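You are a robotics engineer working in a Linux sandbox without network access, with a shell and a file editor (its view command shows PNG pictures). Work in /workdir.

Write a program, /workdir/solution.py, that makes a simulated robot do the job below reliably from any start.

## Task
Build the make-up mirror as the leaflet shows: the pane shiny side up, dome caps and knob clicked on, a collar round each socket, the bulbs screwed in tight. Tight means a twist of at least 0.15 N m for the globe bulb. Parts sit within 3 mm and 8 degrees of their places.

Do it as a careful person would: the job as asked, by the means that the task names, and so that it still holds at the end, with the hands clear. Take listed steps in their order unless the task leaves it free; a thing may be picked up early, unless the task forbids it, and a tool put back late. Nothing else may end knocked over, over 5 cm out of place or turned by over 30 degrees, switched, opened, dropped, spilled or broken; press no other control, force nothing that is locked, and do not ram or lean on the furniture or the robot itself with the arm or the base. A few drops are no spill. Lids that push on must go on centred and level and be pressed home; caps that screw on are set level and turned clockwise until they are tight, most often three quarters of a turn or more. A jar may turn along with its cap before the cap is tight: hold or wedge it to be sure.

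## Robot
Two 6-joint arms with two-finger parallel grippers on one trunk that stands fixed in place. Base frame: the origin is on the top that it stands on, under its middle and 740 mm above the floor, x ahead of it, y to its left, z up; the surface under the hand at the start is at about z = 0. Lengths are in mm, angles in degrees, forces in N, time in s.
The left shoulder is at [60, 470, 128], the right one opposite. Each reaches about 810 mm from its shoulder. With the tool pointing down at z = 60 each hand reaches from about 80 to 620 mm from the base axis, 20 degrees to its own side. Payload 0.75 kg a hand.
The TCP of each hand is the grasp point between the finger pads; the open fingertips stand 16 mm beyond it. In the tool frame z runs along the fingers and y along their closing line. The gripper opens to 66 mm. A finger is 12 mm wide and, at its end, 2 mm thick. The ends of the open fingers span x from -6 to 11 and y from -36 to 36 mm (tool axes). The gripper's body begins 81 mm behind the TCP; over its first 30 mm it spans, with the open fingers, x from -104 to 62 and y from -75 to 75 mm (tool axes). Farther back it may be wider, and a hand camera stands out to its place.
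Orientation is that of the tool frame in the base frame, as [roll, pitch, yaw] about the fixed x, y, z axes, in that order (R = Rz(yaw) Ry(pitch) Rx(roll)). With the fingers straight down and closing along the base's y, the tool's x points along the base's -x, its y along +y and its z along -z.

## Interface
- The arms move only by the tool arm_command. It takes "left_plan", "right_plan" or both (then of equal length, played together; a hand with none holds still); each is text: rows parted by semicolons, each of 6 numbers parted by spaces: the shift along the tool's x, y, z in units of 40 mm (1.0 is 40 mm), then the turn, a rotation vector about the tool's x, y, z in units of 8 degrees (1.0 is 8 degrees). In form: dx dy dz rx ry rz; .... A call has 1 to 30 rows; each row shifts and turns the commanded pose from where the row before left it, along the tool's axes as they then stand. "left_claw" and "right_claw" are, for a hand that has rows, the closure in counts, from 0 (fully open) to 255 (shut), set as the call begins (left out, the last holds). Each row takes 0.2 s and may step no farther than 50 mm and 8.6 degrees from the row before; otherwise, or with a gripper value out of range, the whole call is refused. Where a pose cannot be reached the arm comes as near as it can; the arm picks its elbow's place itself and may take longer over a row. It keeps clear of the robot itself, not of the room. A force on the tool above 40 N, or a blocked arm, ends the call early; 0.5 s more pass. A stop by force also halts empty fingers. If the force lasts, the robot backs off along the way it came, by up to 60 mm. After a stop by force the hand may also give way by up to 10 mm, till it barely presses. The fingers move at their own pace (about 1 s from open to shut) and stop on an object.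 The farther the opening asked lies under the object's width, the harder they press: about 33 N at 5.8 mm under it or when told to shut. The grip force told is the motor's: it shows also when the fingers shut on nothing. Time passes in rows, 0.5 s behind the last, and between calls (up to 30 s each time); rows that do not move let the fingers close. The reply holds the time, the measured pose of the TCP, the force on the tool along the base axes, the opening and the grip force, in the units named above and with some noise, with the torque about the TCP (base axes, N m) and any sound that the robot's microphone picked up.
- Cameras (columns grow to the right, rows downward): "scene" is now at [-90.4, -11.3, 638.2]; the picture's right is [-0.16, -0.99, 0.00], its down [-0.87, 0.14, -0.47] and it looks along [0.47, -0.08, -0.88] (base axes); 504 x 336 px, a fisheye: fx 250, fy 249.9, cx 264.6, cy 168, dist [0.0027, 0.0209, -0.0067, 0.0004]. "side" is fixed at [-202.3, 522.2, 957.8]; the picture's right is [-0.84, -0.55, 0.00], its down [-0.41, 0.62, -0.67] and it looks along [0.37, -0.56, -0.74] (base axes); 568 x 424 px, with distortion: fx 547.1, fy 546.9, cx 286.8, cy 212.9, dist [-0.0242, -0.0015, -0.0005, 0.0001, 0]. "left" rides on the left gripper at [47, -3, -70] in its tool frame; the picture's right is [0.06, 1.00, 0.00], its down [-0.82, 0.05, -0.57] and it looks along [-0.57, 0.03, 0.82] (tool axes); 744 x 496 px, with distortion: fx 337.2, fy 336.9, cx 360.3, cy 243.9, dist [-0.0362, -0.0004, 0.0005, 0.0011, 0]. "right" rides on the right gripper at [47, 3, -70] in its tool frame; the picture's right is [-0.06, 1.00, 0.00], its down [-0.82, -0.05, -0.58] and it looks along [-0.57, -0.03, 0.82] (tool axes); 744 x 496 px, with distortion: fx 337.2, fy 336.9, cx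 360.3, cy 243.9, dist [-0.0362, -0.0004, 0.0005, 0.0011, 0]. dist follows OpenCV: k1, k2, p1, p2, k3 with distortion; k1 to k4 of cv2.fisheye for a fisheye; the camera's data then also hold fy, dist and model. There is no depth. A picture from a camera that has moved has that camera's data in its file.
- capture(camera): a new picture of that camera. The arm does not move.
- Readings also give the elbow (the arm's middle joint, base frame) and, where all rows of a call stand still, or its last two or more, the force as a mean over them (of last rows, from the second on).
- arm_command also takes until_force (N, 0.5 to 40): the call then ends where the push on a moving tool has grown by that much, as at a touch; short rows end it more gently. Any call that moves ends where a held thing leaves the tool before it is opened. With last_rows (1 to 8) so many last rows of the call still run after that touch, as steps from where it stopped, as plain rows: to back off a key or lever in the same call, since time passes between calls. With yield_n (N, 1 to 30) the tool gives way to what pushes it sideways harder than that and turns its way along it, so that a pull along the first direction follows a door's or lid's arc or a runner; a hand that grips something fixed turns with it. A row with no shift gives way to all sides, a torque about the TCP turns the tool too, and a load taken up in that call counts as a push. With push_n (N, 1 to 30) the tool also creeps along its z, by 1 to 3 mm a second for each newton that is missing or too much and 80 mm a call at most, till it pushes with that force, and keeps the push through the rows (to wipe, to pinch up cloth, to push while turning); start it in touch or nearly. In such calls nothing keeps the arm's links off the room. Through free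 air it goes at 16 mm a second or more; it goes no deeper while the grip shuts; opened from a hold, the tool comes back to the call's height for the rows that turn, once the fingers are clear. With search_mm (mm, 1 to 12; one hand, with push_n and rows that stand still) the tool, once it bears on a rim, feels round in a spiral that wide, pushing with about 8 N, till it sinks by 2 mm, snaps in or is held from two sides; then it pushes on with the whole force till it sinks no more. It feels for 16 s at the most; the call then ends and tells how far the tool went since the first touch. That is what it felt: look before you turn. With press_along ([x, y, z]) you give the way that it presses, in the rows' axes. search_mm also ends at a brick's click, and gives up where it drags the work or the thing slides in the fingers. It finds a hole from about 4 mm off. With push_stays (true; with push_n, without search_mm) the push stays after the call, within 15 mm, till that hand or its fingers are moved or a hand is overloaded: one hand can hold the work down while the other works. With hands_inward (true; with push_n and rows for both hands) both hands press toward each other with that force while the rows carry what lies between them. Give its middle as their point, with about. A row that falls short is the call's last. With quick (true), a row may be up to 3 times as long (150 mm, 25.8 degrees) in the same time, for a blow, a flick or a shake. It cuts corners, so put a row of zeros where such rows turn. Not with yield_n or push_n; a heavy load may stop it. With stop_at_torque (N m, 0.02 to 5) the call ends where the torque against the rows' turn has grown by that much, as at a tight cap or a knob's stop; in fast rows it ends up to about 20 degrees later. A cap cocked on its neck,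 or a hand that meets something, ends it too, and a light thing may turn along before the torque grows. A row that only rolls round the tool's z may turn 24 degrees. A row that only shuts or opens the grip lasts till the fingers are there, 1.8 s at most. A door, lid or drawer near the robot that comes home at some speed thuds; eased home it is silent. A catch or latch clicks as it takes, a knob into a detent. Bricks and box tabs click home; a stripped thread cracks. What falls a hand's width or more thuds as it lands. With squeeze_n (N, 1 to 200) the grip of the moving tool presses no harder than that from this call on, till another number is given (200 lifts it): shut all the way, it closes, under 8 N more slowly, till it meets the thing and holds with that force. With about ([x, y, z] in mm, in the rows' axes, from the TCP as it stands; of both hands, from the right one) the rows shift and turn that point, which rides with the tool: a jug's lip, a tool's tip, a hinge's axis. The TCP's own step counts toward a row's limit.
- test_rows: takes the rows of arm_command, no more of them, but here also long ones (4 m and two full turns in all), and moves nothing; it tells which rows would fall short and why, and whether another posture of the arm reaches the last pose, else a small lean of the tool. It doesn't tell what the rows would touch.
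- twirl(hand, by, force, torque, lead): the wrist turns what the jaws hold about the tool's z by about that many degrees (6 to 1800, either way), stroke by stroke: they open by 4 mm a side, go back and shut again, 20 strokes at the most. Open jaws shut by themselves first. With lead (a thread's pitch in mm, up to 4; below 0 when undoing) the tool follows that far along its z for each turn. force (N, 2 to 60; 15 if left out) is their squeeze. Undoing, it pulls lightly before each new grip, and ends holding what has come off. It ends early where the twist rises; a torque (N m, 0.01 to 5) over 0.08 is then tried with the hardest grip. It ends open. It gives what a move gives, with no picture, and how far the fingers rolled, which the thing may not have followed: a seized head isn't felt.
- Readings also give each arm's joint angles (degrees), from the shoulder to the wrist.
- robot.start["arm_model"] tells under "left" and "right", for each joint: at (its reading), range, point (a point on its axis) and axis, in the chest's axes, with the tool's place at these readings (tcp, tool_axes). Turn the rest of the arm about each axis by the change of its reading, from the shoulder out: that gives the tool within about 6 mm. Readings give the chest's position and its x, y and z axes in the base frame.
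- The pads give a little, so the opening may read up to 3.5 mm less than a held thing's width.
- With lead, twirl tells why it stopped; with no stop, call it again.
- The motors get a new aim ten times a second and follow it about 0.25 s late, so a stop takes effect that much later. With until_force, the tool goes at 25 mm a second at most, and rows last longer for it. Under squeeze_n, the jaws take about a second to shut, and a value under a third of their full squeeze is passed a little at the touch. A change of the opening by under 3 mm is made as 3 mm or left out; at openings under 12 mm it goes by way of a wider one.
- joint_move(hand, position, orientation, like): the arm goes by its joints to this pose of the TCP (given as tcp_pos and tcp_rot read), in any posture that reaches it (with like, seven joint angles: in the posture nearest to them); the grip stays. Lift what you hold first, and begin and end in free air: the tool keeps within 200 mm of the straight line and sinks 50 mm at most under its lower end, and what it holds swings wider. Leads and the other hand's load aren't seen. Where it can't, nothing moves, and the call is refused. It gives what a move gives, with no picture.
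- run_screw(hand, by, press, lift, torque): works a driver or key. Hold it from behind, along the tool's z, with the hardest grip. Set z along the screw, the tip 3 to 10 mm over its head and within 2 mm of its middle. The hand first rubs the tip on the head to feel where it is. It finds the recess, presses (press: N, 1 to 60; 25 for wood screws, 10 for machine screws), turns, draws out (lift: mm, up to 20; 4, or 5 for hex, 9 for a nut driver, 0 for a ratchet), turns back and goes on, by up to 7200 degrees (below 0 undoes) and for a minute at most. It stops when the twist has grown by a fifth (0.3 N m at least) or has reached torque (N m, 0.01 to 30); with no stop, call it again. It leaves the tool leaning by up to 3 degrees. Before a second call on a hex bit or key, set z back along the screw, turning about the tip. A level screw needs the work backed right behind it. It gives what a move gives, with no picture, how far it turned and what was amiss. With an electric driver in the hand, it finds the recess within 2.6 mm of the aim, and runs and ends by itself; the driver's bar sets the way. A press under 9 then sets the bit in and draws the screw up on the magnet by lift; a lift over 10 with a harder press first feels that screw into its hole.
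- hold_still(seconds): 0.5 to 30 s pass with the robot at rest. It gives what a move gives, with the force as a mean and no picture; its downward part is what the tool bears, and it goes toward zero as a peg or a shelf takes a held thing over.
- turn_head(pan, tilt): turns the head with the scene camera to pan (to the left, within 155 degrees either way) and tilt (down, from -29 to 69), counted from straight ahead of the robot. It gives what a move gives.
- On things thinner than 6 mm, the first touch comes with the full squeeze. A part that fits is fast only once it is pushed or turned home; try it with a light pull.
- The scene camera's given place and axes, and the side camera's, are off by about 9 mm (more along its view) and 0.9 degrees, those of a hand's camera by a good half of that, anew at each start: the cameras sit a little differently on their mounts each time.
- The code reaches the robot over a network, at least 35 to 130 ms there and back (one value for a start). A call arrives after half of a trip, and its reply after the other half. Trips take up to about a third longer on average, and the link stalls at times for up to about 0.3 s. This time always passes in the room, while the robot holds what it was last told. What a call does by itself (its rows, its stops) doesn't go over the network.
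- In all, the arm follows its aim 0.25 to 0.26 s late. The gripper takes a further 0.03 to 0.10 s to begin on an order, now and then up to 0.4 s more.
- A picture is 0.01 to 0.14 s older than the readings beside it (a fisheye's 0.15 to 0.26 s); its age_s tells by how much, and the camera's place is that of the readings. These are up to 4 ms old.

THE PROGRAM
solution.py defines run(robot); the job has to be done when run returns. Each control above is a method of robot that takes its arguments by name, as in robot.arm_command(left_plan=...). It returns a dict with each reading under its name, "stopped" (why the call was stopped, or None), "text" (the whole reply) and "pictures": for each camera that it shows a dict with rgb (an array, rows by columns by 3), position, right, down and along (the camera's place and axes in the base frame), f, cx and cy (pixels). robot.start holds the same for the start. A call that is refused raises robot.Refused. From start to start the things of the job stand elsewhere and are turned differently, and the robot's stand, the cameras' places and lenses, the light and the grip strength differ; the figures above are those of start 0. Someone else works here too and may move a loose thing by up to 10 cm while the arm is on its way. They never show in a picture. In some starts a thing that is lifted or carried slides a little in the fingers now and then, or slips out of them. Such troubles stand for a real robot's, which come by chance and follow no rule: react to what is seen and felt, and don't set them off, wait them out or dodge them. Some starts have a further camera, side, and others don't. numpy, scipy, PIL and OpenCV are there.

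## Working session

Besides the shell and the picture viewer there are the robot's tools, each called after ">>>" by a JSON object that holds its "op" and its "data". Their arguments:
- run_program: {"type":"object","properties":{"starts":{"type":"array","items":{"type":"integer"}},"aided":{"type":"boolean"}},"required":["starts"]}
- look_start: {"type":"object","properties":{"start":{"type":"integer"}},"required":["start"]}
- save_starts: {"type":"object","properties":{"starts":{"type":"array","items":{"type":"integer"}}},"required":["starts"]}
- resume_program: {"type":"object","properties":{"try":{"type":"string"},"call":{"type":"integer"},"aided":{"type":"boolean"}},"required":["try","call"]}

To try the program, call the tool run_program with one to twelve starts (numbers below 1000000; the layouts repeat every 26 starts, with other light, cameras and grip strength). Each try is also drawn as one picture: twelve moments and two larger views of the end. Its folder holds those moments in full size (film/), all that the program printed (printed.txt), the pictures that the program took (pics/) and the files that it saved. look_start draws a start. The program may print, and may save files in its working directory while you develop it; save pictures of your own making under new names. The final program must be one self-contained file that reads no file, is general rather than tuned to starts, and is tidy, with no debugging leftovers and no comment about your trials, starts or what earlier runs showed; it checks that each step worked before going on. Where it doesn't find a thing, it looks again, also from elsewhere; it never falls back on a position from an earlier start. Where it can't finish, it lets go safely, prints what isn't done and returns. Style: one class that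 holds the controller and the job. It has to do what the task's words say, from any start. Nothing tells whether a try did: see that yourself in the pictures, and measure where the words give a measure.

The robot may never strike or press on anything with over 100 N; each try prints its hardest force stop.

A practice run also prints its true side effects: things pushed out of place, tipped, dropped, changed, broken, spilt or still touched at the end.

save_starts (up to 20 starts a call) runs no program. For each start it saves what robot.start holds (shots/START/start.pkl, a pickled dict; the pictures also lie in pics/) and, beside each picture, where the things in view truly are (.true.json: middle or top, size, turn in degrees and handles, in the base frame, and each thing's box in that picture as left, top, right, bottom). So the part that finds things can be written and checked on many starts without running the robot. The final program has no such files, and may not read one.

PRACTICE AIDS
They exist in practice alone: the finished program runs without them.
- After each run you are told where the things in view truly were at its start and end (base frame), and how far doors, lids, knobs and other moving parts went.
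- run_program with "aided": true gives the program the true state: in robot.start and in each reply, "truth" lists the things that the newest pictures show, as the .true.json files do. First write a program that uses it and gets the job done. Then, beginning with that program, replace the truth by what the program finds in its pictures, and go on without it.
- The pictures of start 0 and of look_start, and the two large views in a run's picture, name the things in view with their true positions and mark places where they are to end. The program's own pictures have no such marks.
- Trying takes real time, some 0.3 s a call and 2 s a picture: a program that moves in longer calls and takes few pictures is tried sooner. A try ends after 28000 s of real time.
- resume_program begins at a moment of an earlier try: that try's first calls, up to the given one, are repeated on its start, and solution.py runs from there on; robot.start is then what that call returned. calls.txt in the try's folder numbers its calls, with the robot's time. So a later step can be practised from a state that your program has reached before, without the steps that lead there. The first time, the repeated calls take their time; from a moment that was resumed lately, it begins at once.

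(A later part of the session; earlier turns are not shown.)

```bash
cd /workdir; cat src/a_geometry.py
```

```text
"""Builds the make-up mirror: pane, dome caps, knob, socket collars and bulbs, in the leaflet's order.

The arms' readings are some degrees off, so each arm first calibrates itself on pictures of the mirror frame.
Things are then located by fitting their outlines to the hand cameras' pictures, before each grasp and again
in the hand. Poses are 4 x 4 matrices in the base frame; lengths are in mm and angles in degrees.
"""
import itertools
from types import SimpleNamespace as Record

import cv2
import numpy as np
from numpy.linalg import inv, norm

# ---- The things of the job. Round parts have their origin on their axis, with z up when they are fitted. ----

BOARD_TOP, BORDER_TOP, STANDOFF_TOP, SOCKET_TOP, PIN_TOP, SHAFT_TOP, RACK_TOP, REST_TOP = 32, 35, 48, 50, 62, 47, 24, 30
FRAME_HALF, BOARD_HALF, BORDER_WIDTH = np.array([175, 130]), np.array([163, 118]), 10.6
PANE_HALF, PANE_THICKNESS, RACK_HALF = np.array([85, 90]), 5, np.array([65, 105])
LEAFLET_HALF_WIDTH, LEAFLET_LEAN, LEAFLET_TOP = 210, np.tan(np.radians(30)), 290
HOLES = np.array([(x, y) for x in (-66, 66) for y in (-71, 71)])
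PANE_SEAT = np.array([0, 18])
STUDS, SHAFT = HOLES + PANE_SEAT, np.array([0, -98])
SOCKETS = np.array([(x, y) for x in (-130, 130) for y in (80, 0, -80)])
RACK_HOLES = np.array([(x, y) for x in (-37, 37) for y in (-74, 0, 74)])
COLLAR_BORE = 11.9
LYING_LEAN, THREAD_PITCH, THREAD_LENGTH = 74, 2.8, 8.4
TIGHT = 0.3  # N m as read: the 0.15 that is asked, the wrist's friction and a margin
BULB_LENGTH = 57.5  # from the middle of the globe to the end of the base

# Heights of the origin: entry, where the part meets its seat; engaged, where it cannot fall off; seated, at the end.
# outline: convex pieces as (radius, height) rings.
CAP = Record(name="dome cap", colour="gold", radius=9, height=16, seats=STUDS, entry=PIN_TOP, engaged=58, seated=53,
             outline=[[(9, 0), (9, 10.8), (7.4, 13), (4, 16)]])
KNOB = Record(name="knob", colour="dark", radius=12, height=18, seats=[SHAFT], entry=SHAFT_TOP, engaged=43, seated=35,
              outline=[[(12, 0), (12, 17), (11, 18)]])
COLLAR = Record(name="collar", colour="gold", radius=18, height=16, seats=SOCKETS, entry=SOCKET_TOP, engaged=43.5,
                seated=BOARD_TOP, outline=[[(18, 0), (18, 16)]])
BULB = Record(name="bulb", colour="white", radius=22.5, height=22.5, seats=SOCKETS, entry=SOCKET_TOP + BULB_LENGTH,
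              engaged=103.5, seated=91,
              outline=[[(18.1, -13.8), (13.7, -27.9)], [(13.7, -27.9), (12.8, -38.4), (11.1, -42.1)],
                       [(6.5, -42.1), (6.5, -BULB_LENGTH)]])
KINDS = (CAP, KNOB, COLLAR, BULB)

# ---- The robot. Joints: waist, shoulder, elbow, forearm roll, wrist pitch, wrist roll. ----

UPPER_ARM, FOREARM, HAND = np.array([59.55, 0, 300]), 300, 199.8
STRAIGHTEST_ELBOW = 27
JOINT_RANGE = np.array([(-76.5, -70, STRAIGHTEST_ELBOW - 6, -170, 11, -172), (62, 67, 159, 170, 124, 172)])  # left arm
JOINT_STIFFNESS = np.array([43, 265, 227, 10.4, 37, 10.4])  # N m for a radian
MIRRORED = np.array([-1, 1, 1, -1, 1, -1])
OPEN_WIDTH = 66
FULL_SQUEEZE = 200
RELAY_COST = 3  # what laying a part down on the way adds to the cost of a plan
DEAD_END = 40  # the cost of a place from which no arm can take a part
GLOBE_GRIP = np.array([0, 0, 4])  # the point of the tool that lies at a globe's middle while it is turned
HOOK_DEPTH = 4.5  # how far a fingertip dips into a collar to drag it
BEARING_DOWN = (0, 0.4, 0, 0, 0, 0)  # a lead of the shoulder that keeps a resting hand from creeping upward
HOVER = 45  # how far short of a grasp the last look is taken
CLICK_FORCES = (0, 5, 8, 11, 14, 17, 20)  # N on top of the light push that has seated a part
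PECKS = [(r * np.cos(2.4 * i), r * np.sin(2.4 * i), 0)  # where a part is tried, round the middle of its seat
         for i, r in enumerate((0, 0, 0.9, 0.9, 0.9, 1.2, 1.2, 1.4, 1.4))]
FINGER_CORNERS = np.array([(8.8, -33.1, 15.7), (-0.95, -32.7, 14.7), (8.8, 33.1, 15.7), (-0.95, 32.7, 14.7)])
# Cuts through a finger, from its tip: z, least and most x, inner and outer face beyond half the opening.
FINGER_CUTS = [(15.7, -1, 9, 0, 2), (-22, -12, 15, 2.2, 20), (-35, -16, 16, 3, 24), (-38, -17, 24.5, 3, 26),
               (-50, -20, 29, 3.5, 30), (-72, -24, 30, 3, 31)]
# Balls (x, y, z, radius) that cover a finger, with y beyond half the opening, and the rest of the gripper.
FINGER_BALLS = np.array([(1, 1, 13.5, 2.2), (7, 1, 13.5, 2.2), (0, 2, 6, 4), (7, 2, 6, 4), (3, 4, -4, 7.5),
                         (2, 6, -16, 11), (1, 11, -33, 17), (3, 14, -60, 25)])
BODY_BALLS = np.array([(x, y, -95, 21) for x in (-17, 10) for y in (-60, -30, 0, 30, 60)]
                      + [(52, 0, -79, 17), (35, 0, -92, 14), (-45, 0, -130, 22), (-82, 0, -124, 34),
                         (-5, 0, -135, 38), (0, 0, -200, 40)])


# ---- Geometry ----

def spin(axis, angle):
    """Rotation matrices about a coordinate axis."""
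    angle = np.radians(angle)
    i, j = (axis + 1) % 3, (axis + 2) % 3
    R = np.zeros(np.shape(angle) + (3, 3))
    R[..., axis, axis] = 1
    R[..., i, i] = R[..., j, j] = np.cos(angle)
    R[..., j, i], R[..., i, j] = np.sin(angle), -np.sin(angle)
    return R


def pose(R=np.eye(3), at=(0, 0, 0)):
    R, at = np.asarray(R, float), np.asarray(at, float)
    M = np.zeros(np.broadcast_shapes(R.shape[:-2], at.shape[:-1]) + (4, 4))
    M[..., :3, :3], M[..., :3, 3], M[..., 3, 3] = R, at, 1
    return M


def shift(x, y, z):
    return pose(at=(x, y, z))


def lifted(M, height):
    return shift(0, 0, height) @ M


def carry(M, points):
    """Points (or one point) of a body, given the body's pose or poses."""
    points = np.asarray(points, float)
    if points.ndim == 1:
        return M[..., :3, :3] @ points + M[..., :3, 3]
    return points @ np.swapaxes(M[..., :3, :3], -1, -2) + M[..., None, :3, 3]


def twist(v):
    """The pose of a shift and a rotation vector."""
    return pose(cv2.Rodrigues(np.radians(np.asarray(v[3:], float)))[0], v[:3])


def untwist(M):
    w = np.stack([M[..., 2, 1] - M[..., 1, 2], M[..., 0, 2] - M[..., 2, 0], M[..., 1, 0] - M[..., 0, 1]], -1) / 2
    sine = norm(w, axis=-1) + 1e-12
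    angle = np.degrees(np.arctan2(sine, (M[..., 0, 0] + M[..., 1, 1] + M[..., 2, 2] - 1) / 2))
    return np.concatenate([M[..., :3, 3], w * (angle / sine)[..., None]], -1)


def unit(v):
    return v / (norm(v, axis=-1, keepdims=True) + 1e-12)


def bearing(v):
    return np.degrees(np.arctan2(v[..., 1], v[..., 0]))


def lean_of(M):
    """The angle between a pose's z axis and the vertical."""
    return np.degrees(np.arccos(np.clip(M[..., 2, 2], -1, 1)))


def flat(M, height=0):
    return pose(spin(2, bearing(M[:3, 0])), (M[0, 3], M[1, 3], height))


def tool_turn(heading, tilt, slope=0):
    """The camera faces the heading, the fingers lean that way by tilt, and their closing line has this slope."""
    return spin(2, heading) @ spin(0, slope) @ spin(1, 180 - np.asarray(tilt))


def tool_poses(point, offset, headings, tilts, slopes=(0,)):
    """Tool poses that bring the tool's point `offset` to `point`, and the tilt of each."""
    heading, tilt, slope = (a.ravel() for a in np.meshgrid(headings, tilts, slopes))
    R = tool_turn(heading, tilt, slope)
    return pose(R, point - R @ np.asarray(offset, float)), tilt


def turn_onto(a, b):
    """The least rotation that brings the direction a onto b."""
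    axis = np.cross(a, b)
    return cv2.Rodrigues(unit(axis) * np.arctan2(norm(axis), a @ b))[0]


def placements(grip, point, lean, headings=range(0, 360, 10)):
    """Tool poses that bring a held part's origin to a point with its axis leaning so, the closing line about level."""
    tilts = np.arange(-85, 86)
    off = abs(lean_of(tool_turn(0, tilts) @ grip[:3, :3]) - lean)
    R = tool_turn(0, tilts[(off + 0.1 * abs(tilts)).argmin()])
    axis = R @ grip[:3, 2]
    R = spin(2, np.array(headings)) @ turn_onto(axis, spin(2, bearing(axis)) @ spin(1, lean)[:, 2]) @ R
    return pose(R, point - R @ grip[:3, 3])


def centre(kind, M):
    """The middle of a part, or of a bulb's globe."""
    return carry(M, (0, 0, 0 if kind is BULB else kind.height / 2))


def squared(kind, grip):
    """A part's pose in the tool once the fingers have centred it and laid their pads on its sides or its ends."""
    axis, middle = grip[:3, 2], centre(kind, grip) * (1, 0, 1)
    onto = axis if kind is BULB else unit(axis * ((0, 1, 0) if abs(axis[1]) > 0.7 else (1, 0, 1)))
    turned = pose(turn_onto(axis, onto) @ grip[:3, :3])
    return pose(at=middle - centre(kind, turned)) @ turned


def span(kind, grip):
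    """How thick a held thing is between the fingers."""
    if kind is None:
        return PANE_THICKNESS
    return kind.height if kind is not BULB and abs(grip[1, 2]) > 0.7 else 2 * kind.radius


def pane_hold(edge, slew, flip, tilt=0, width=PANE_THICKNESS, depth=28):
    """The tool pose in which the lower finger, `depth` from its tip, lies at a point of the pane's lower edge.

    edge: a pose at that point with x into the pane; slew: the fingers' angle from x; flip: the camera's side.
    """
    along, up = spin(2, slew)[:, 0], np.array([0, 0, flip])
    R = np.stack([np.cross(up, along), up, along], 1)
    return edge @ pose(spin(1, tilt)) @ pose(R, R @ (-4, 0, depth - 16) + (0, 0, width / 2))


def hinged(edge, distance, tilt):
    """An edge of the pane, raised by tilting the pane about a line that far from it."""
    return edge @ pose(spin(1, tilt), (distance, 0, 0)) @ shift(-distance, 0, 0)


def ring(radius, centre, count=32):
    angle = np.arange(count) * 2 * np.pi / count
    return np.asarray(centre, float) + radius * np.stack([np.cos(angle), np.sin(angle), 0 * angle], 1)


def ball(radius, centre):
    rim = ring(radius, (0, 0, 0), 8)
    return centre + np.vstack([rim, rim @ spin(0, 90), rim @ spin(1, 90)])


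def solve(misfit, x, steps, scale=np.inf):
    """Gauss-Newton with a unit prior on x; misfits well over `scale` count little."""
    for _ in range(steps):
        r = misfit(x)
        J = np.stack([(misfit(x + 1e-3 * e) - r) / 1e-3 for e in np.eye(len(x))], 1)
        weighted = J.T / (1 + (r / scale) ** 2)
        x = x - np.linalg.solve(weighted @ J + np.eye(len(x)), weighted @ r + x)
    return x


def cheapest(options):
    return min((option for option in options if np.isfinite(option.cost)), key=lambda option: option.cost, default=None)


def block(M, half, top, rounding=0, bottom=-100, lean=0):
    """An obstacle: an upright rounded box about a pose, which may lean along the pose's x."""
    return M[0, 3], M[1, 3], np.radians(bearing(M[:3, 0])), half[0], half[1], rounding, bottom, top, lean


def post(at, radius, top, lean=0):
    return block(shift(at[0], at[1], 0), (0, 0), top, radius, lean=lean)


def distance_to(blocks, points):
    """The signed distance from each point to the nearest obstacle."""
    x, y, yaw, half_x, half_y, rounding, bottom, top, lean = np.array(blocks, np.float32).T
    points = points.astype(np.float32)
    dx, dy, z = points[..., 0, None] - x, points[..., 1, None] - y, points[..., 2, None]
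    a = abs(dx * np.cos(yaw) + dy * np.sin(yaw) - lean * z) - half_x
    b = abs(dy * np.cos(yaw) - dx * np.sin(yaw)) - half_y
    side = np.sqrt(np.maximum(a, 0) ** 2 + np.maximum(b, 0) ** 2) + np.minimum(np.maximum(a, b), 0) - rounding
    side, over = side / np.sqrt(1 + lean ** 2), np.maximum(z - top, bottom - z)
    return (np.sqrt(np.maximum(side, 0) ** 2 + np.maximum(over, 0) ** 2) + np.minimum(np.maximum(side, over), 0)).min(-1)


def block_points(obstacle):
    """Points on an obstacle's surface whose hull is the obstacle."""
    x, y, yaw, half_x, half_y, rounding, bottom, top, lean = obstacle
    edge = ring(1, (0, 0, 0), 12) @ spin(2, 15)
    edge = rounding * edge + np.sign(edge) * (half_x, half_y, 0)
    edge = np.vstack([edge, (edge + np.roll(edge, 1, 0)) / 2])
    points = np.vstack([edge + (lean * z, 0, z) for z in np.linspace(max(bottom, 0), top, 3)])
    return carry(pose(spin(2, np.degrees(yaw)), (x, y, 0)), points)


def part_blocks(kind, M):
    """A loose or fitted part as obstacles."""
    if kind is BULB:
        balls = [(0, 22.5), (-32, 14), (-52, 8)]
    elif M[2, 2] > 0.9:
        return [post(M[:3, 3], kind.radius, M[2, 3] + kind.height)]
    else:
        balls = [(kind.height / 2, kind.radius + 2)]
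    return [post(at, radius, at[2] + radius) for z, radius in balls for at in [carry(M, (0, 0, z))]]


# ---- Arm model, in axes at the shoulder ----

def forward(q):
    """The tool's pose, the elbow and the wrist for joint angles."""
    q = np.moveaxis(np.asarray(q, float), -1, 0)
    upper = spin(2, q[0]) @ spin(1, q[1])
    fore = upper @ spin(1, q[2] - 90)
    hand = fore @ spin(0, q[3]) @ spin(1, q[4]) @ spin(0, q[5])
    elbow = upper @ UPPER_ARM
    wrist = elbow + FOREARM * fore[..., 0]
    return pose(hand @ spin(1, 90), wrist + HAND * hand[..., 0]), elbow, wrist


def backward(M):
    """Joint angles for tool poses, with the elbow up and the wrist bent forward; NaN where out of reach."""
    wrist = M[..., :3, 3] - HAND * M[..., :3, 2]
    upper, span = norm(UPPER_ARM), norm(wrist, axis=-1)
    crook = np.degrees(np.arctan2(UPPER_ARM[0], UPPER_ARM[2]))
    with np.errstate(invalid="ignore"):
        shoulder = np.degrees(np.arccos(wrist[..., 2] / span)
                              - np.arccos((upper ** 2 + span ** 2 - FOREARM ** 2) / (2 * upper * span))) - crook
        elbow = np.degrees(np.arccos((span ** 2 - upper ** 2 - FOREARM ** 2) / (2 * upper * FOREARM))) + crook
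    waist = bearing(wrist)
    W = spin(1, 90 - shoulder - elbow) @ spin(2, -waist) @ M[..., :3, :3] @ spin(1, -90)
    return np.stack([waist, shoulder, elbow, np.degrees(np.arctan2(W[..., 1, 0], -W[..., 2, 0])),
                     np.degrees(np.arccos(np.clip(W[..., 0, 0], -1, 1))),
                     np.degrees(np.arctan2(W[..., 0, 1], W[..., 0, 2]))], -1)


def joint_lag(q, sense):
    """How far the command has to lead the soft joints, by their load and the sense in which each last moved."""
    tool, elbow, wrist = forward(q)
    hand = carry(tool, (-15, 0, -110))
    outward = spin(2, q[0])[:, 0] / 1000
    on_shoulder = (hand / 2 + (wrist + elbow) / 4) @ outward
    on_elbow = (0.7 * hand + 0.15 * wrist - 0.85 * elbow) @ outward
    forearm = unit(wrist - elbow)
    axes = np.array([forearm, unit(np.cross(forearm, tool[:3, 2]))])
    on_wrist = np.cross(hand - wrist, axes)[:, 2] / 1000
    sag = np.r_[0, 2.7 * on_shoulder, 1.85 * on_elbow, 2.3 * on_wrist, 0]
    return sense * (0.08, 0.15 + 1.35 * on_shoulder, 0.35, 0.12, 0.13, 0.15) - sag


def joint_give(q, point):
    """How far each soft joint gives for a newton that pushes up at a point of the tool."""
    levers = (carry(forward(q + np.eye(6))[0], point) - carry(forward(q)[0], point))[:, 2] / np.radians(1000)
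    return np.degrees(levers / JOINT_STIFFNESS)


def rows_between(poses):
    """The steps from pose to pose in the units of arm_command, each cut up to fit a row."""
    rows = []
    for start, end in zip(poses, poses[1:]):
        step = untwist(inv(start) @ end)
        count = int(max(norm(step[:3]) / 49, norm(step[3:]) / 8.4)) + 1
        stops = np.array([twist(step * i / count) for i in range(count + 1)])
        rows += list(untwist(inv(stops[:-1]) @ stops[1:]) / (40, 40, 40, 8, 8, 8))
    return rows


# What the robot's own controller keeps the grippers out of, by its readings.
KEEP_OUT = [post((60, 470), 113, 165), post((60, -470), 113, 165), post((0, 0), 55, 700, lean=-0.03)]


def gripper_balls(width):
    finger = FINGER_BALLS + (0, width / 2, 0, 0)
    return np.vstack([finger, finger * (1, -1, 1, 1), BODY_BALLS])


def fingers_lowest(tools, width):
    """The height of the fingers' lowest point in each tool pose."""
    balls = gripper_balls(width)[:2 * len(FINGER_BALLS)]
    return (carry(tools, balls[:, :3])[..., 2] - balls[:, 3]).min(-1)
```

```bash
cd /workdir; cat src/d_seeing.py
```

```text
    # ---- Looking ----

    def capture(self, camera):
        picture = self.robot.capture(camera=camera)["pictures"][camera]
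        if camera not in self.casts:
            self.casts[camera] = colour_cast(picture)
        return make_view(picture, self.casts[camera], camera_pose(picture))

    def look(self, arm, margin=2):
        """A view from a hand's camera at its true pose, with the fingers marked as hiding what lies behind."""
        view = self.capture(arm.name)
        view.tool = self.tool(arm)
        view.pose = view.tool @ arm.mount
        for piece in finger_pieces(arm.width):
            paint(view, view.hidden, carry(view.tool, piece), margin)
        return view

    @staticmethod
    def hiding(view, bodies, margin=2):
        """The same view, with these bodies hiding what lies behind them too."""
        masked = Record(**vars(view))
        masked.hidden = view.hidden.copy()
        for points in bodies:
            paint(view, masked.hidden, points, margin)
        return masked

    def view_options(self, arm, point, distances, downward):
        """Free joint angles at which the camera sees a point, clear of the fingers, about this steeply."""
        aim = spin(0, 20) @ (0, 0, 1)
        options = [tool_poses(point, carry(arm.mount, aim * distance), np.arange(0, 360, 15), 75 - np.array(downward))[0]
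                   for distance in distances]
        q = self.joints(arm, np.concatenate(options))
        q = q[~np.isnan(q).any(1)]
        blocks = self.obstacles() + self.arm_blocks(self.other(arm))
        return q[self.gaps(arm, q, blocks, OPEN_WIDTH, arm.held).min(1) > 30] if len(q) else q

    def look_at(self, arm, point, distance, downward=(90, 80, 70, 60, 50, 40), turn=None):
        """Look at a point as steeply as the arm can, with the wrist about as it is or turned to `turn`."""
        near = arm.q if turn is None else np.r_[arm.q[:5], turn]
        for angle in downward:
            q = self.view_options(arm, point, [distance], [angle])
            if len(q):
                cost = self.effort(near, q) + self.unease(self.tool(arm, q))
                self.travel(arm, q[cost.argmin()], OPEN_WIDTH if arm.held is None else None)
                return self.look(arm)
        raise RuntimeError("the %s camera cannot be brought to look at %s" % (arm.name, np.round(point)))

    def find_frame(self, view):
        """Search a scene view for the frame; the standoffs, or its last pose, tell which way round it lies."""
        found, score = search_from_above(view, view.masks["pink"], BOARD_TOP, BOARD_HALF, range(-90, 90, 3))
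        if score < 0.35:
            return None
        ways = [found, found @ pose(spin(2, 180))]
        if self.frame is not None:
            return max(ways, key=lambda M: M[:3, 0] @ self.frame[:3, 0])
        ways = [fit(view, lambda v, M: frame_traces(v, M, False), M, (10, 10, 0, 0, 0, 3), (4, 3, 2)).pose for M in ways]
        dots = np.vstack([ring(4, np.r_[stud, 42], 6) for stud in STUDS])
        return min(ways, key=lambda M: sample(view.masks["pink"], project(view, dots, M)[None]).mean())

    def find_large_things(self):
        """Find the frame, the leaflet, the rack and the pane with the scene camera."""
        for pan, tilt in (0, 58), (-25, 55), (25, 55), (0, 45), (0, 68):
            self.read(self.robot.turn_head(pan=pan, tilt=tilt))
            view = self.capture("scene")
            frame = self.find_frame(view)
            if frame is not None:
                break
        else:
            raise RuntimeError("the frame is not to be seen")
        self.frame = frame
        view = self.hiding(view, map(block_points, self.frame_blocks()[:1] + self.base_blocks()), 1)
        other = 1 - 2 * view.masks["green"]
        self.leaflet = fit(view, leaflet_traces, self.find_leaflet(view, other), (15, 15, 0, 0, 0, 4), (6, 4, 3, 2, 2)).pose
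        view = self.hiding(view, [carry(self.leaflet, leaflet_face([-1, 1], [0, LEAFLET_TOP]))], 1)
        rack, score = search_from_above(view, view.masks["wood"] - view.masks["green"], RACK_TOP, RACK_HALF, range(-90, 90, 5))
        self.rack = fit(view, rack_traces, rack, (15, 15, 0, 0, 0, 4), (6, 4, 3, 2, 2)).pose if score > 0.7 else None
        view = self.hiding(view, map(block_points, self.rack_blocks()), 1)
        pane, score = search_from_above(view, other, REST_TOP + PANE_THICKNESS, PANE_HALF, range(-90, 90, 4))
        self.pane = self.rest = lifted(pane, REST_TOP) if score > 0.8 else None

    @staticmethod
    def find_leaflet(view, other):
        """The pose of the leaflet's foot: a leaning sheet with the table beside it and in front of it."""
        other = cv2.GaussianBlur(other * (view.hidden == 0), (0, 0), 1)
        heights, foot = [15, 40, 65, 90], np.linspace(-0.9, 0.9, 8)
        inside = np.vstack([leaflet_face([-0.95, 0.95], heights), leaflet_face(foot, [15])])
        outside = np.vstack([leaflet_face([-1.05, 1.05], heights), leaflet_face(foot, [-4])])
        x, y, yaw = (a.ravel() for a in np.meshgrid(np.arange(400, 680, 7), np.arange(-400, 400, 7), np.arange(-8, 9, 4)))
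        poses = pose(spin(2, yaw), np.c_[x, y, 0 * x])
        score = (sample(other, project(view, inside, poses)) - sample(other, project(view, outside, poses))).mean(1)
        return poses[score.argmax()]

    def fit_frame(self, view, start, spread, reaches, bodies=()):
        """Fit the frame to a hand camera's view, leaving out what the pane, the bulbs and these bodies hide."""
        bodies = list(bodies) + [block_points(obstacle) for obstacle in self.pane_blocks()]
        bodies += [body for part in self.fitted if part.kind is BULB for body in self.bodies(view, BULB, self.seat_pose(part))]
        return fit(self.hiding(view, bodies), lambda v, M: frame_traces(v, M, not self.pane_fitted), start, spread, reaches)

    def sight_frame(self, view):
        """Fit the frame to a view in which it may lie far from where it is expected."""
        moved = search_from_above(view, view.masks["pink"] - view.masks["green"], BOARD_TOP, BOARD_HALF,
                                  bearing(self.frame[:3, 0]) + np.arange(-45, 46, 5))[0]
        return best_fit([self.fit_frame(view, search_frame(view, start, spread), (30, 30, 30, 6, 6, 6), (12, 8, 5, 3, 2, 2))
                         for start, spread in ((self.frame, (15, 15, 15, 4, 4, 4)), (moved, (12, 12, 12, 2.5, 2.5, 2.5)))])

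    def measure_frame(self, view, bodies=()):
        """The frame's pose as this view has it, if it shows enough of it. The pose that is kept follows."""
        seen = self.fit_frame(view, self.frame, (1.5, 1.5, 0.6, 0.15, 0.15, 0.4), (12, 7, 4, 2, 2), bodies)
        if seen.count > 14 and seen.share > 0.5 and (seen.count > 120 or norm((seen.pose - self.frame)[:2, 3]) < 6):
            self.place_frame(seen.pose)
            return seen.pose
        if seen.visible > 45:
            self.frame_in_doubt = True
            raise RuntimeError("the frame is not where it was")
        return self.frame

    def find_frame_again(self, arm):
        self.park(self.other(arm))
        seen = self.sight_frame(self.look_at(arm, self.on_frame((0, 0), BOARD_TOP), 380))
        if seen.count < 80 or seen.share < 0.55:
            raise RuntimeError("the frame is not to be seen")
        self.place_frame(seen.pose)
        self.frame_in_doubt = False

    def place_frame(self, M):
        self.frame = flat(M)
        if self.pane_fitted:
            self.pane = self.frame @ shift(*PANE_SEAT, STANDOFF_TOP)

    @staticmethod
    def bodies(view, kind, M):
        return [carry(M, piece) for piece in part_pieces(view, M, kind)]

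    # ---- Calibration ----

    def calibrate(self, arm):
        """Fit the arm's shoulder, joint zeros and camera mount to pictures of the frame and of its own fingertips."""
        middle = self.on_frame((0, 0), BOARD_TOP)
        options = self.view_options(arm, middle, (290, 350, 410), range(50, 100, 8))
        options = options[self.tool(arm, options)[:, 2, 3] > 170]
        chosen = [options[self.effort(arm.q, options).argmin()]]
        while len(chosen) < 12:
            apart = norm((options[:, None] - np.array(chosen)) * (3, 2.5, 2, 1, 1.2, 0.5), axis=2)
            chosen.append(options[apart.min(1).argmax()])
        first = sorted(chosen[:6], key=lambda q: q[5] * np.sign(np.mean(np.array(chosen[:6])[:, 5]) - arm.q[5]))
        shots, brightest = [], 0
        for q in first + chosen[6:]:
            try:
                self.travel(arm, q, OPEN_WIDTH)
            except RuntimeError as trouble:
                print(trouble)
            view = self.look(arm, margin=30)
            brightest = np.maximum(brightest, view.image.mean(2))
            seen = self.sight_frame(view)
            if seen.count > 150 and seen.share > 0.75:
                shots.append((arm.q, self.frame @ inv(seen.pose) @ view.pose))
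                corners = finger_corners(brightest) if len(shots) >= 6 else None
                if self.adjust(arm, shots, view, corners) and corners is not None:
                    arm.calibrated = True
                    return
        raise RuntimeError("the %s arm could not be calibrated" % arm.name)

    def adjust(self, arm, shots, view, corners):
        """Set the arm's model from (joint readings, true camera pose) pairs; true if it explains them."""
        q, cameras = (np.array(column) for column in zip(*shots))
        spread = np.array([12, 12, 3, 1, 1, 1.5] + [3] * 5 + [3, 3, 5, 0.5, 0.5, 0.5])

        def misfit(x):
            x = x * spread
            arm.base, arm.offset, arm.mount = arm.shoulder @ twist(x[:6]), np.r_[0, x[6:11]], arm.read_mount @ twist(x[11:])
            off = untwist(inv(self.tool(arm, q)) @ cameras @ inv(arm.mount)) * (2.5, 2.5, 2.5, 14, 14, 14)
            tips = [] if corners is None else 3 * (pixels(view, carry(inv(arm.mount), FINGER_CORNERS)) - corners)
            return np.r_[off.ravel(), np.ravel(tips)]

        x = solve(misfit, np.zeros(len(spread)), 3)
        x = solve(misfit, x, 4, scale=np.where(np.arange(len(misfit(x))) < 6 * len(q), 3, np.inf))
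        off = abs(misfit(x))
        explained = off[:6 * len(q)].reshape(-1, 6).max(1) < 5
        return explained.sum() >= max(6, len(q) - 2) and off[6 * len(q):].max(initial=0) < 6 and abs(x[:2]).max() < 4

    # ---- Finding the loose parts ----

    def observe(self, view, anywhere=False):
        """Bring what is known of the loose things up to date with a hand camera's view.

        Parts are looked for on the table and in the rack; with `anywhere`, missing ones also on the frame and the pane.
        """
        self.rack, self.leaflet = self.follow(view, rack_traces, self.rack), self.follow(view, leaflet_traces, self.leaflet)
        known = [carry(self.leaflet, leaflet_face([-1, 1], [0, 80, 160, LEAFLET_TOP]))]
        known += [body for part in self.fitted for body in self.bodies(view, part.kind, self.seat_pose(part))]
        known += map(block_points, self.base_blocks() + self.mast_blocks())
        everywhere = self.hiding(view, known)
        off_pane = self.hiding(everywhere, map(block_points, self.pane_blocks()))
        found = self.spot_bulbs(off_pane)
        bulbs = [body for bulb in found for body in self.bodies(view, BULB, bulb.pose)]
        table = self.hiding(off_pane, bulbs + [block_points(large) for large in self.frame_blocks() + self.rack_blocks()])
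        found += self.spot_small_parts(table, (CAP, KNOB, COLLAR))
        for part in list(self.loose):
            middle = project(view, ring(part.kind.radius * 0.75, self.middle(part), 12))
            exposed = in_view(off_pane if part.kind is BULB else table, middle).all() and self.range_of(view, part.pose) < 450
            if exposed and sample(view.masks[part.kind.colour], middle[None]).mean() < 0.1:
                self.forget(part)
        for new in found:
            self.remember(view, new)
        if anywhere:
            border = self.hiding(everywhere, bulbs + [block_points(edge) for edge in self.frame_blocks()[1:5]], 0)
            for kind in self.missing():
                found = self.spot_bulbs(everywhere, True) if kind is BULB else self.spot_small_parts(border, [kind])
                for new in sorted(found, key=lambda seen: -seen.whole):
                    if self.lacks(kind):
                        self.remember(view, new)

    def remember(self, view, new):
        """Keep the sighting of a part, unless a much better one of that place is known.

        A part that sits in its seat may be fast there, so it does not count as loose.
        """
        kind, middle = new.kind, self.middle(new)
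        same = [part for part in self.loose if norm(self.middle(part) - middle) < kind.radius + 12]
        for old in same:
            if old.kind is kind is not BULB and old.pose[:3, 2] @ new.pose[:3, 2] < -0.7:
                again = self.fit_part(view, kind, pose(at=middle - self.middle(old)) @ old.pose, (3, 3, 1, 0, 0, 5), pose(at=middle))
                new = again if again.share > new.share - 0.08 else new
        new = self.righted(view, new, (3, 3, 1, 0, 0, 5), pose(at=middle))
        x, y, height = carry(inv(self.frame), new.pose[:3, 3])
        for seat in self.open_seats(kind) if lean_of(new.pose) < 15 and height < kind.engaged + 3 else []:
            if norm(kind.seats[seat] - (x, y)) < kind.radius / 2:
                self.note_fitted(kind, seat, height)
                return
        new.doubt = self.range_of(view, new.pose) / new.whole ** 2
        if all(new.doubt < max(part.doubt, 400) for part in same):
            self.loose = [part for part in self.loose if all(part is not old for old in same)] + [new]

    def righted(self, view, seen, spread, pivot):
        """A cap or the knob has much the same outline end for end: take the way round that the dark bore tells."""
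        kind, facing = seen.kind, unit(view.pose[:3, 3] - self.middle(seen)) @ seen.pose[:3, 2]
        if kind is COLLAR or kind is BULB or abs(facing) < 0.55 or self.range_of(view, seen.pose) > 300:
            return seen
        turned = self.fit_part(view, kind, seen.pose @ pose(spin(1, 180), (0, 0, kind.height)), spread, pivot)
        bore_first, top_first = (turned, seen) if facing > 0 else (seen, turned)
        middles = np.array([[(x, y, 0)] for x in range(-3, 4) for y in range(-3, 4)])
        inside, around = (project(view, middles + ring(radius, (0, 0, 0), 12), bore_first.pose) for radius in (2, 5.5))
        shade = np.sort(sample(view.masks["bright"], inside) / sample(view.masks["bright"], around), axis=1)[:, -2].min()
        chosen = bore_first if shade < 0.85 else top_first
        return chosen if chosen.share > 0.55 and in_view(view, inside.reshape(-1, 2)).all() else seen

    def forget(self, part):
        self.loose = [other for other in self.loose if other is not part]

    @staticmethod
    def follow(view, traces_of, M):
        """A better pose of the rack or the leaflet, if the view shows it well."""
        if M is None or carry(inv(view.pose), M[:3, 3])[2] < 80:
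            return M
        seen = fit(view, traces_of, M, (5, 5, 0, 0, 0, 1), (14, 9, 5, 3, 2))
        return seen.pose if seen.share > 0.8 and seen.count > (20 if norm((seen.pose - M)[:3, 3]) < 5 else 35) else M

    @staticmethod
    def middle(part):
        return centre(part.kind, part.pose)

    @staticmethod
    def range_of(view, M):
        return norm(M[:3, 3] - view.pose[:3, 3])

    def resting_points(self, view, pixel, height):
        """The points that a pixel may show, if they are this high over the table or over something on it."""
        ray, points = sight(view, pixel), []
        for level in (0, RACK_TOP, BOARD_TOP, SOCKET_TOP, STANDOFF_TOP + PANE_THICKNESS) if ray[2] < -0.45 else []:
            point = view.pose[:3, 3] + ray * (level + height - view.pose[2, 3]) / ray[2]
            if -90 < point[0] < 780 and abs(point[1]) < 820 and level in self.ground(point):
                points.append(point)
        return points

    def spot_small_parts(self, view, kinds):
        found = []
        for kind in kinds:
            mask = ((view.masks[kind.colour] > 0.5) & (view.hidden == 0)).astype(np.uint8)
            mask = cv2.morphologyEx(mask, cv2.MORPH_OPEN, np.ones((3, 3), np.uint8))
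            for outline in cv2.findContours(mask, cv2.RETR_EXTERNAL, cv2.CHAIN_APPROX_SIMPLE)[0]:
                blob, tries = cv2.moments(cv2.convexHull(outline)), []
                if blob["m00"] < 50:
                    continue
                for point in self.resting_points(view, (blob["m10"] / blob["m00"], blob["m01"] / blob["m00"]), kind.height / 2):
                    M = pose(at=point - (0, 0, kind.height / 2))
                    area = cv2.contourArea(cv2.convexHull(project(view, part_pieces(view, M, kind)[0], M).astype(np.float32)))
                    if 0.45 < blob["m00"] / area < (1.5 if point[2] < STANDOFF_TOP else 2.2):
                        tries.append(self.fit_resting(view, kind, point))
                seen = best_fit(tries)
                if seen.share > 0.7 and seen.whole > 0.5:
                    found.append(seen)
        return found

    def fit_part(self, view, kind, start, spread, pivot=None):
        reach = np.clip(1400 / self.range_of(view, start), 3, 12)
        seen = fit(view, lambda v, M: part_traces(v, M, kind), start, spread, (reach, reach * 0.6, 3, 2), pivot)
        seen.kind = kind
        return seen

    def fit_resting(self, view, kind, middle):
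        """Fit a small part whose middle would be here if it stood upright; it may have fallen on its side or top."""
        centring = shift(0, 0, -kind.height / 2)
        upright = self.fit_part(view, kind, pose(at=middle) @ centring, (6, 6, 1, 0, 0, 0))
        if upright.share > (0.72 if kind is COLLAR else 0.88):
            return upright
        raised = middle + (0, 0, kind.radius - kind.height / 2)
        ways = [pose(spin(2, yaw) @ spin(1, 90), raised) @ centring for yaw in range(0, 360, 20)]
        tries = [self.fit_part(view, kind, start, (6, 6, 1, 0, 0, 10), pose(at=raised)) for start in ways]
        if kind is CAP:
            tries.append(self.fit_part(view, kind, pose(spin(1, 180), middle) @ centring, (6, 6, 1, 0, 0, 0)))
        tipped = best_fit(tries)
        return tipped if tipped.share > max(upright.share + 0.15, 0.8) else upright

    def spot_bulbs(self, view, anywhere=False):
        white = ((view.masks["white"] > 0.5) & (view.hidden == 0)).astype(np.uint8)
        depth = cv2.distanceTransform(np.pad(white, 1), cv2.DIST_L2, 5)[1:-1, 1:-1]
        peaks = (depth > 7) & (depth >= cv2.dilate(depth, np.ones((15, 15), np.uint8)))
        found = []
        for row, column in sorted(zip(*np.nonzero(peaks)), key=lambda peak: -depth[peak])[:40]:
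            points = self.resting_points(view, (column, row), BULB.radius)
            points += [point for point in self.resting_points(view, (column, row), 45) if point[2] > 45]
            globes = []
            for point in points:
                size = BULB.radius * view.focal[0] / carry(inv(view.pose), point)[2]
                new = all(norm(point - bulb.pose[:3, 3]) > 35 for bulb in found)
                if new and 0.7 < depth[row, column] / size < 1.25 and (anywhere or max(self.ground(point)) < BOARD_TOP):
                    globes.append(fit(view, body_traces, pose(at=point), (10, 10, 10, 0, 0, 0), (size / 3 + 2, size / 6 + 2, 3, 2)))
            globe = best_fit(globes)
            if globe.share > 0.45 and globe.whole > 0.28:
                seen = self.fit_bulb(view, globe.pose[:3, 3])
                clear = seen.share > (0.6 if globe.whole > 0.4 and globe.share > 0.5 else 0.78) and seen.whole > 0.45
                if clear and all(norm((seen.pose - bulb.pose)[:3, 3]) > 35 for bulb in found):
                    found.append(seen)
        return found

    def fit_bulb(self, view, middle):
        """Fit a bulb about a globe: it lies, leans on something, or stands in the rack or a socket."""
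        bulb = np.maximum(2 * view.masks["white"] - 1, -view.masks["green"] - view.masks["pink"] - 0.2) * (view.hidden == 0)
        ray, ground, tries = unit(middle - view.pose[:3, 3]), self.ground(middle), []
        rests = [(level + BULB.radius, lean) for level in {0, ground[0]} for lean in (LYING_LEAN, 100)]
        rests += [(RACK_TOP + 42, 0)] * (RACK_TOP in ground) + [(BULB.seated + THREAD_LENGTH, 0)] * (SOCKET_TOP in ground)
        for height, lean in rests:
            point = middle + ray * (height - middle[2]) / ray[2]
            if norm(point - middle) < 0.1 * norm(middle - view.pose[:3, 3]) + 5:
                ways = [pose(spin(2, yaw) @ spin(1, lean), point) for yaw in range(0, 360 if lean else 1, 15)]
                start = max(ways, key=lambda M: overlap(view, M, BULB, bulb))
                ways = [pose(spin(2, yaw) @ start[:3, :3], point) for yaw in (0, -5, 5)]
                start = max(ways, key=lambda M: overlap(view, M, BULB, bulb))
                tries.append(self.fit_part(view, BULB, start, (4, 4, 2, 12, 4, 0), start))
                tries[-1].count *= 0.9 if lean > 90 else 1
        return best_fit(tries)

    def lacks(self, kind):
        """Whether fewer parts of a kind are known than the mirror needs."""
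        known = self.loose + self.fitted + [arm.held for arm in self.arms if arm.held]
        return sum(part.kind is kind for part in known) < len(kind.seats)

    def missing(self):
        return [kind for kind in KINDS if self.lacks(kind)]

    def survey(self, arm, anywhere=False, turn=None):
        """Look over this arm's half of the table, until all parts are known."""
        for x, y in (620, 330), (450, 450), (270, 520), (230, 250), (60, 200), (150, -40), (520, 60), (80, 640):
            if self.missing():
                self.glance(arm, np.array([x, y * arm.side, 0]), 400 if turn is None else 330, anywhere, turn)

    def glance(self, arm, point, distance, anywhere=False, turn=None):
        try:
            self.park(self.other(arm))
            self.observe(self.look_at(arm, point, distance, turn=turn), anywhere)
        except RuntimeError as trouble:
            print(trouble)
```

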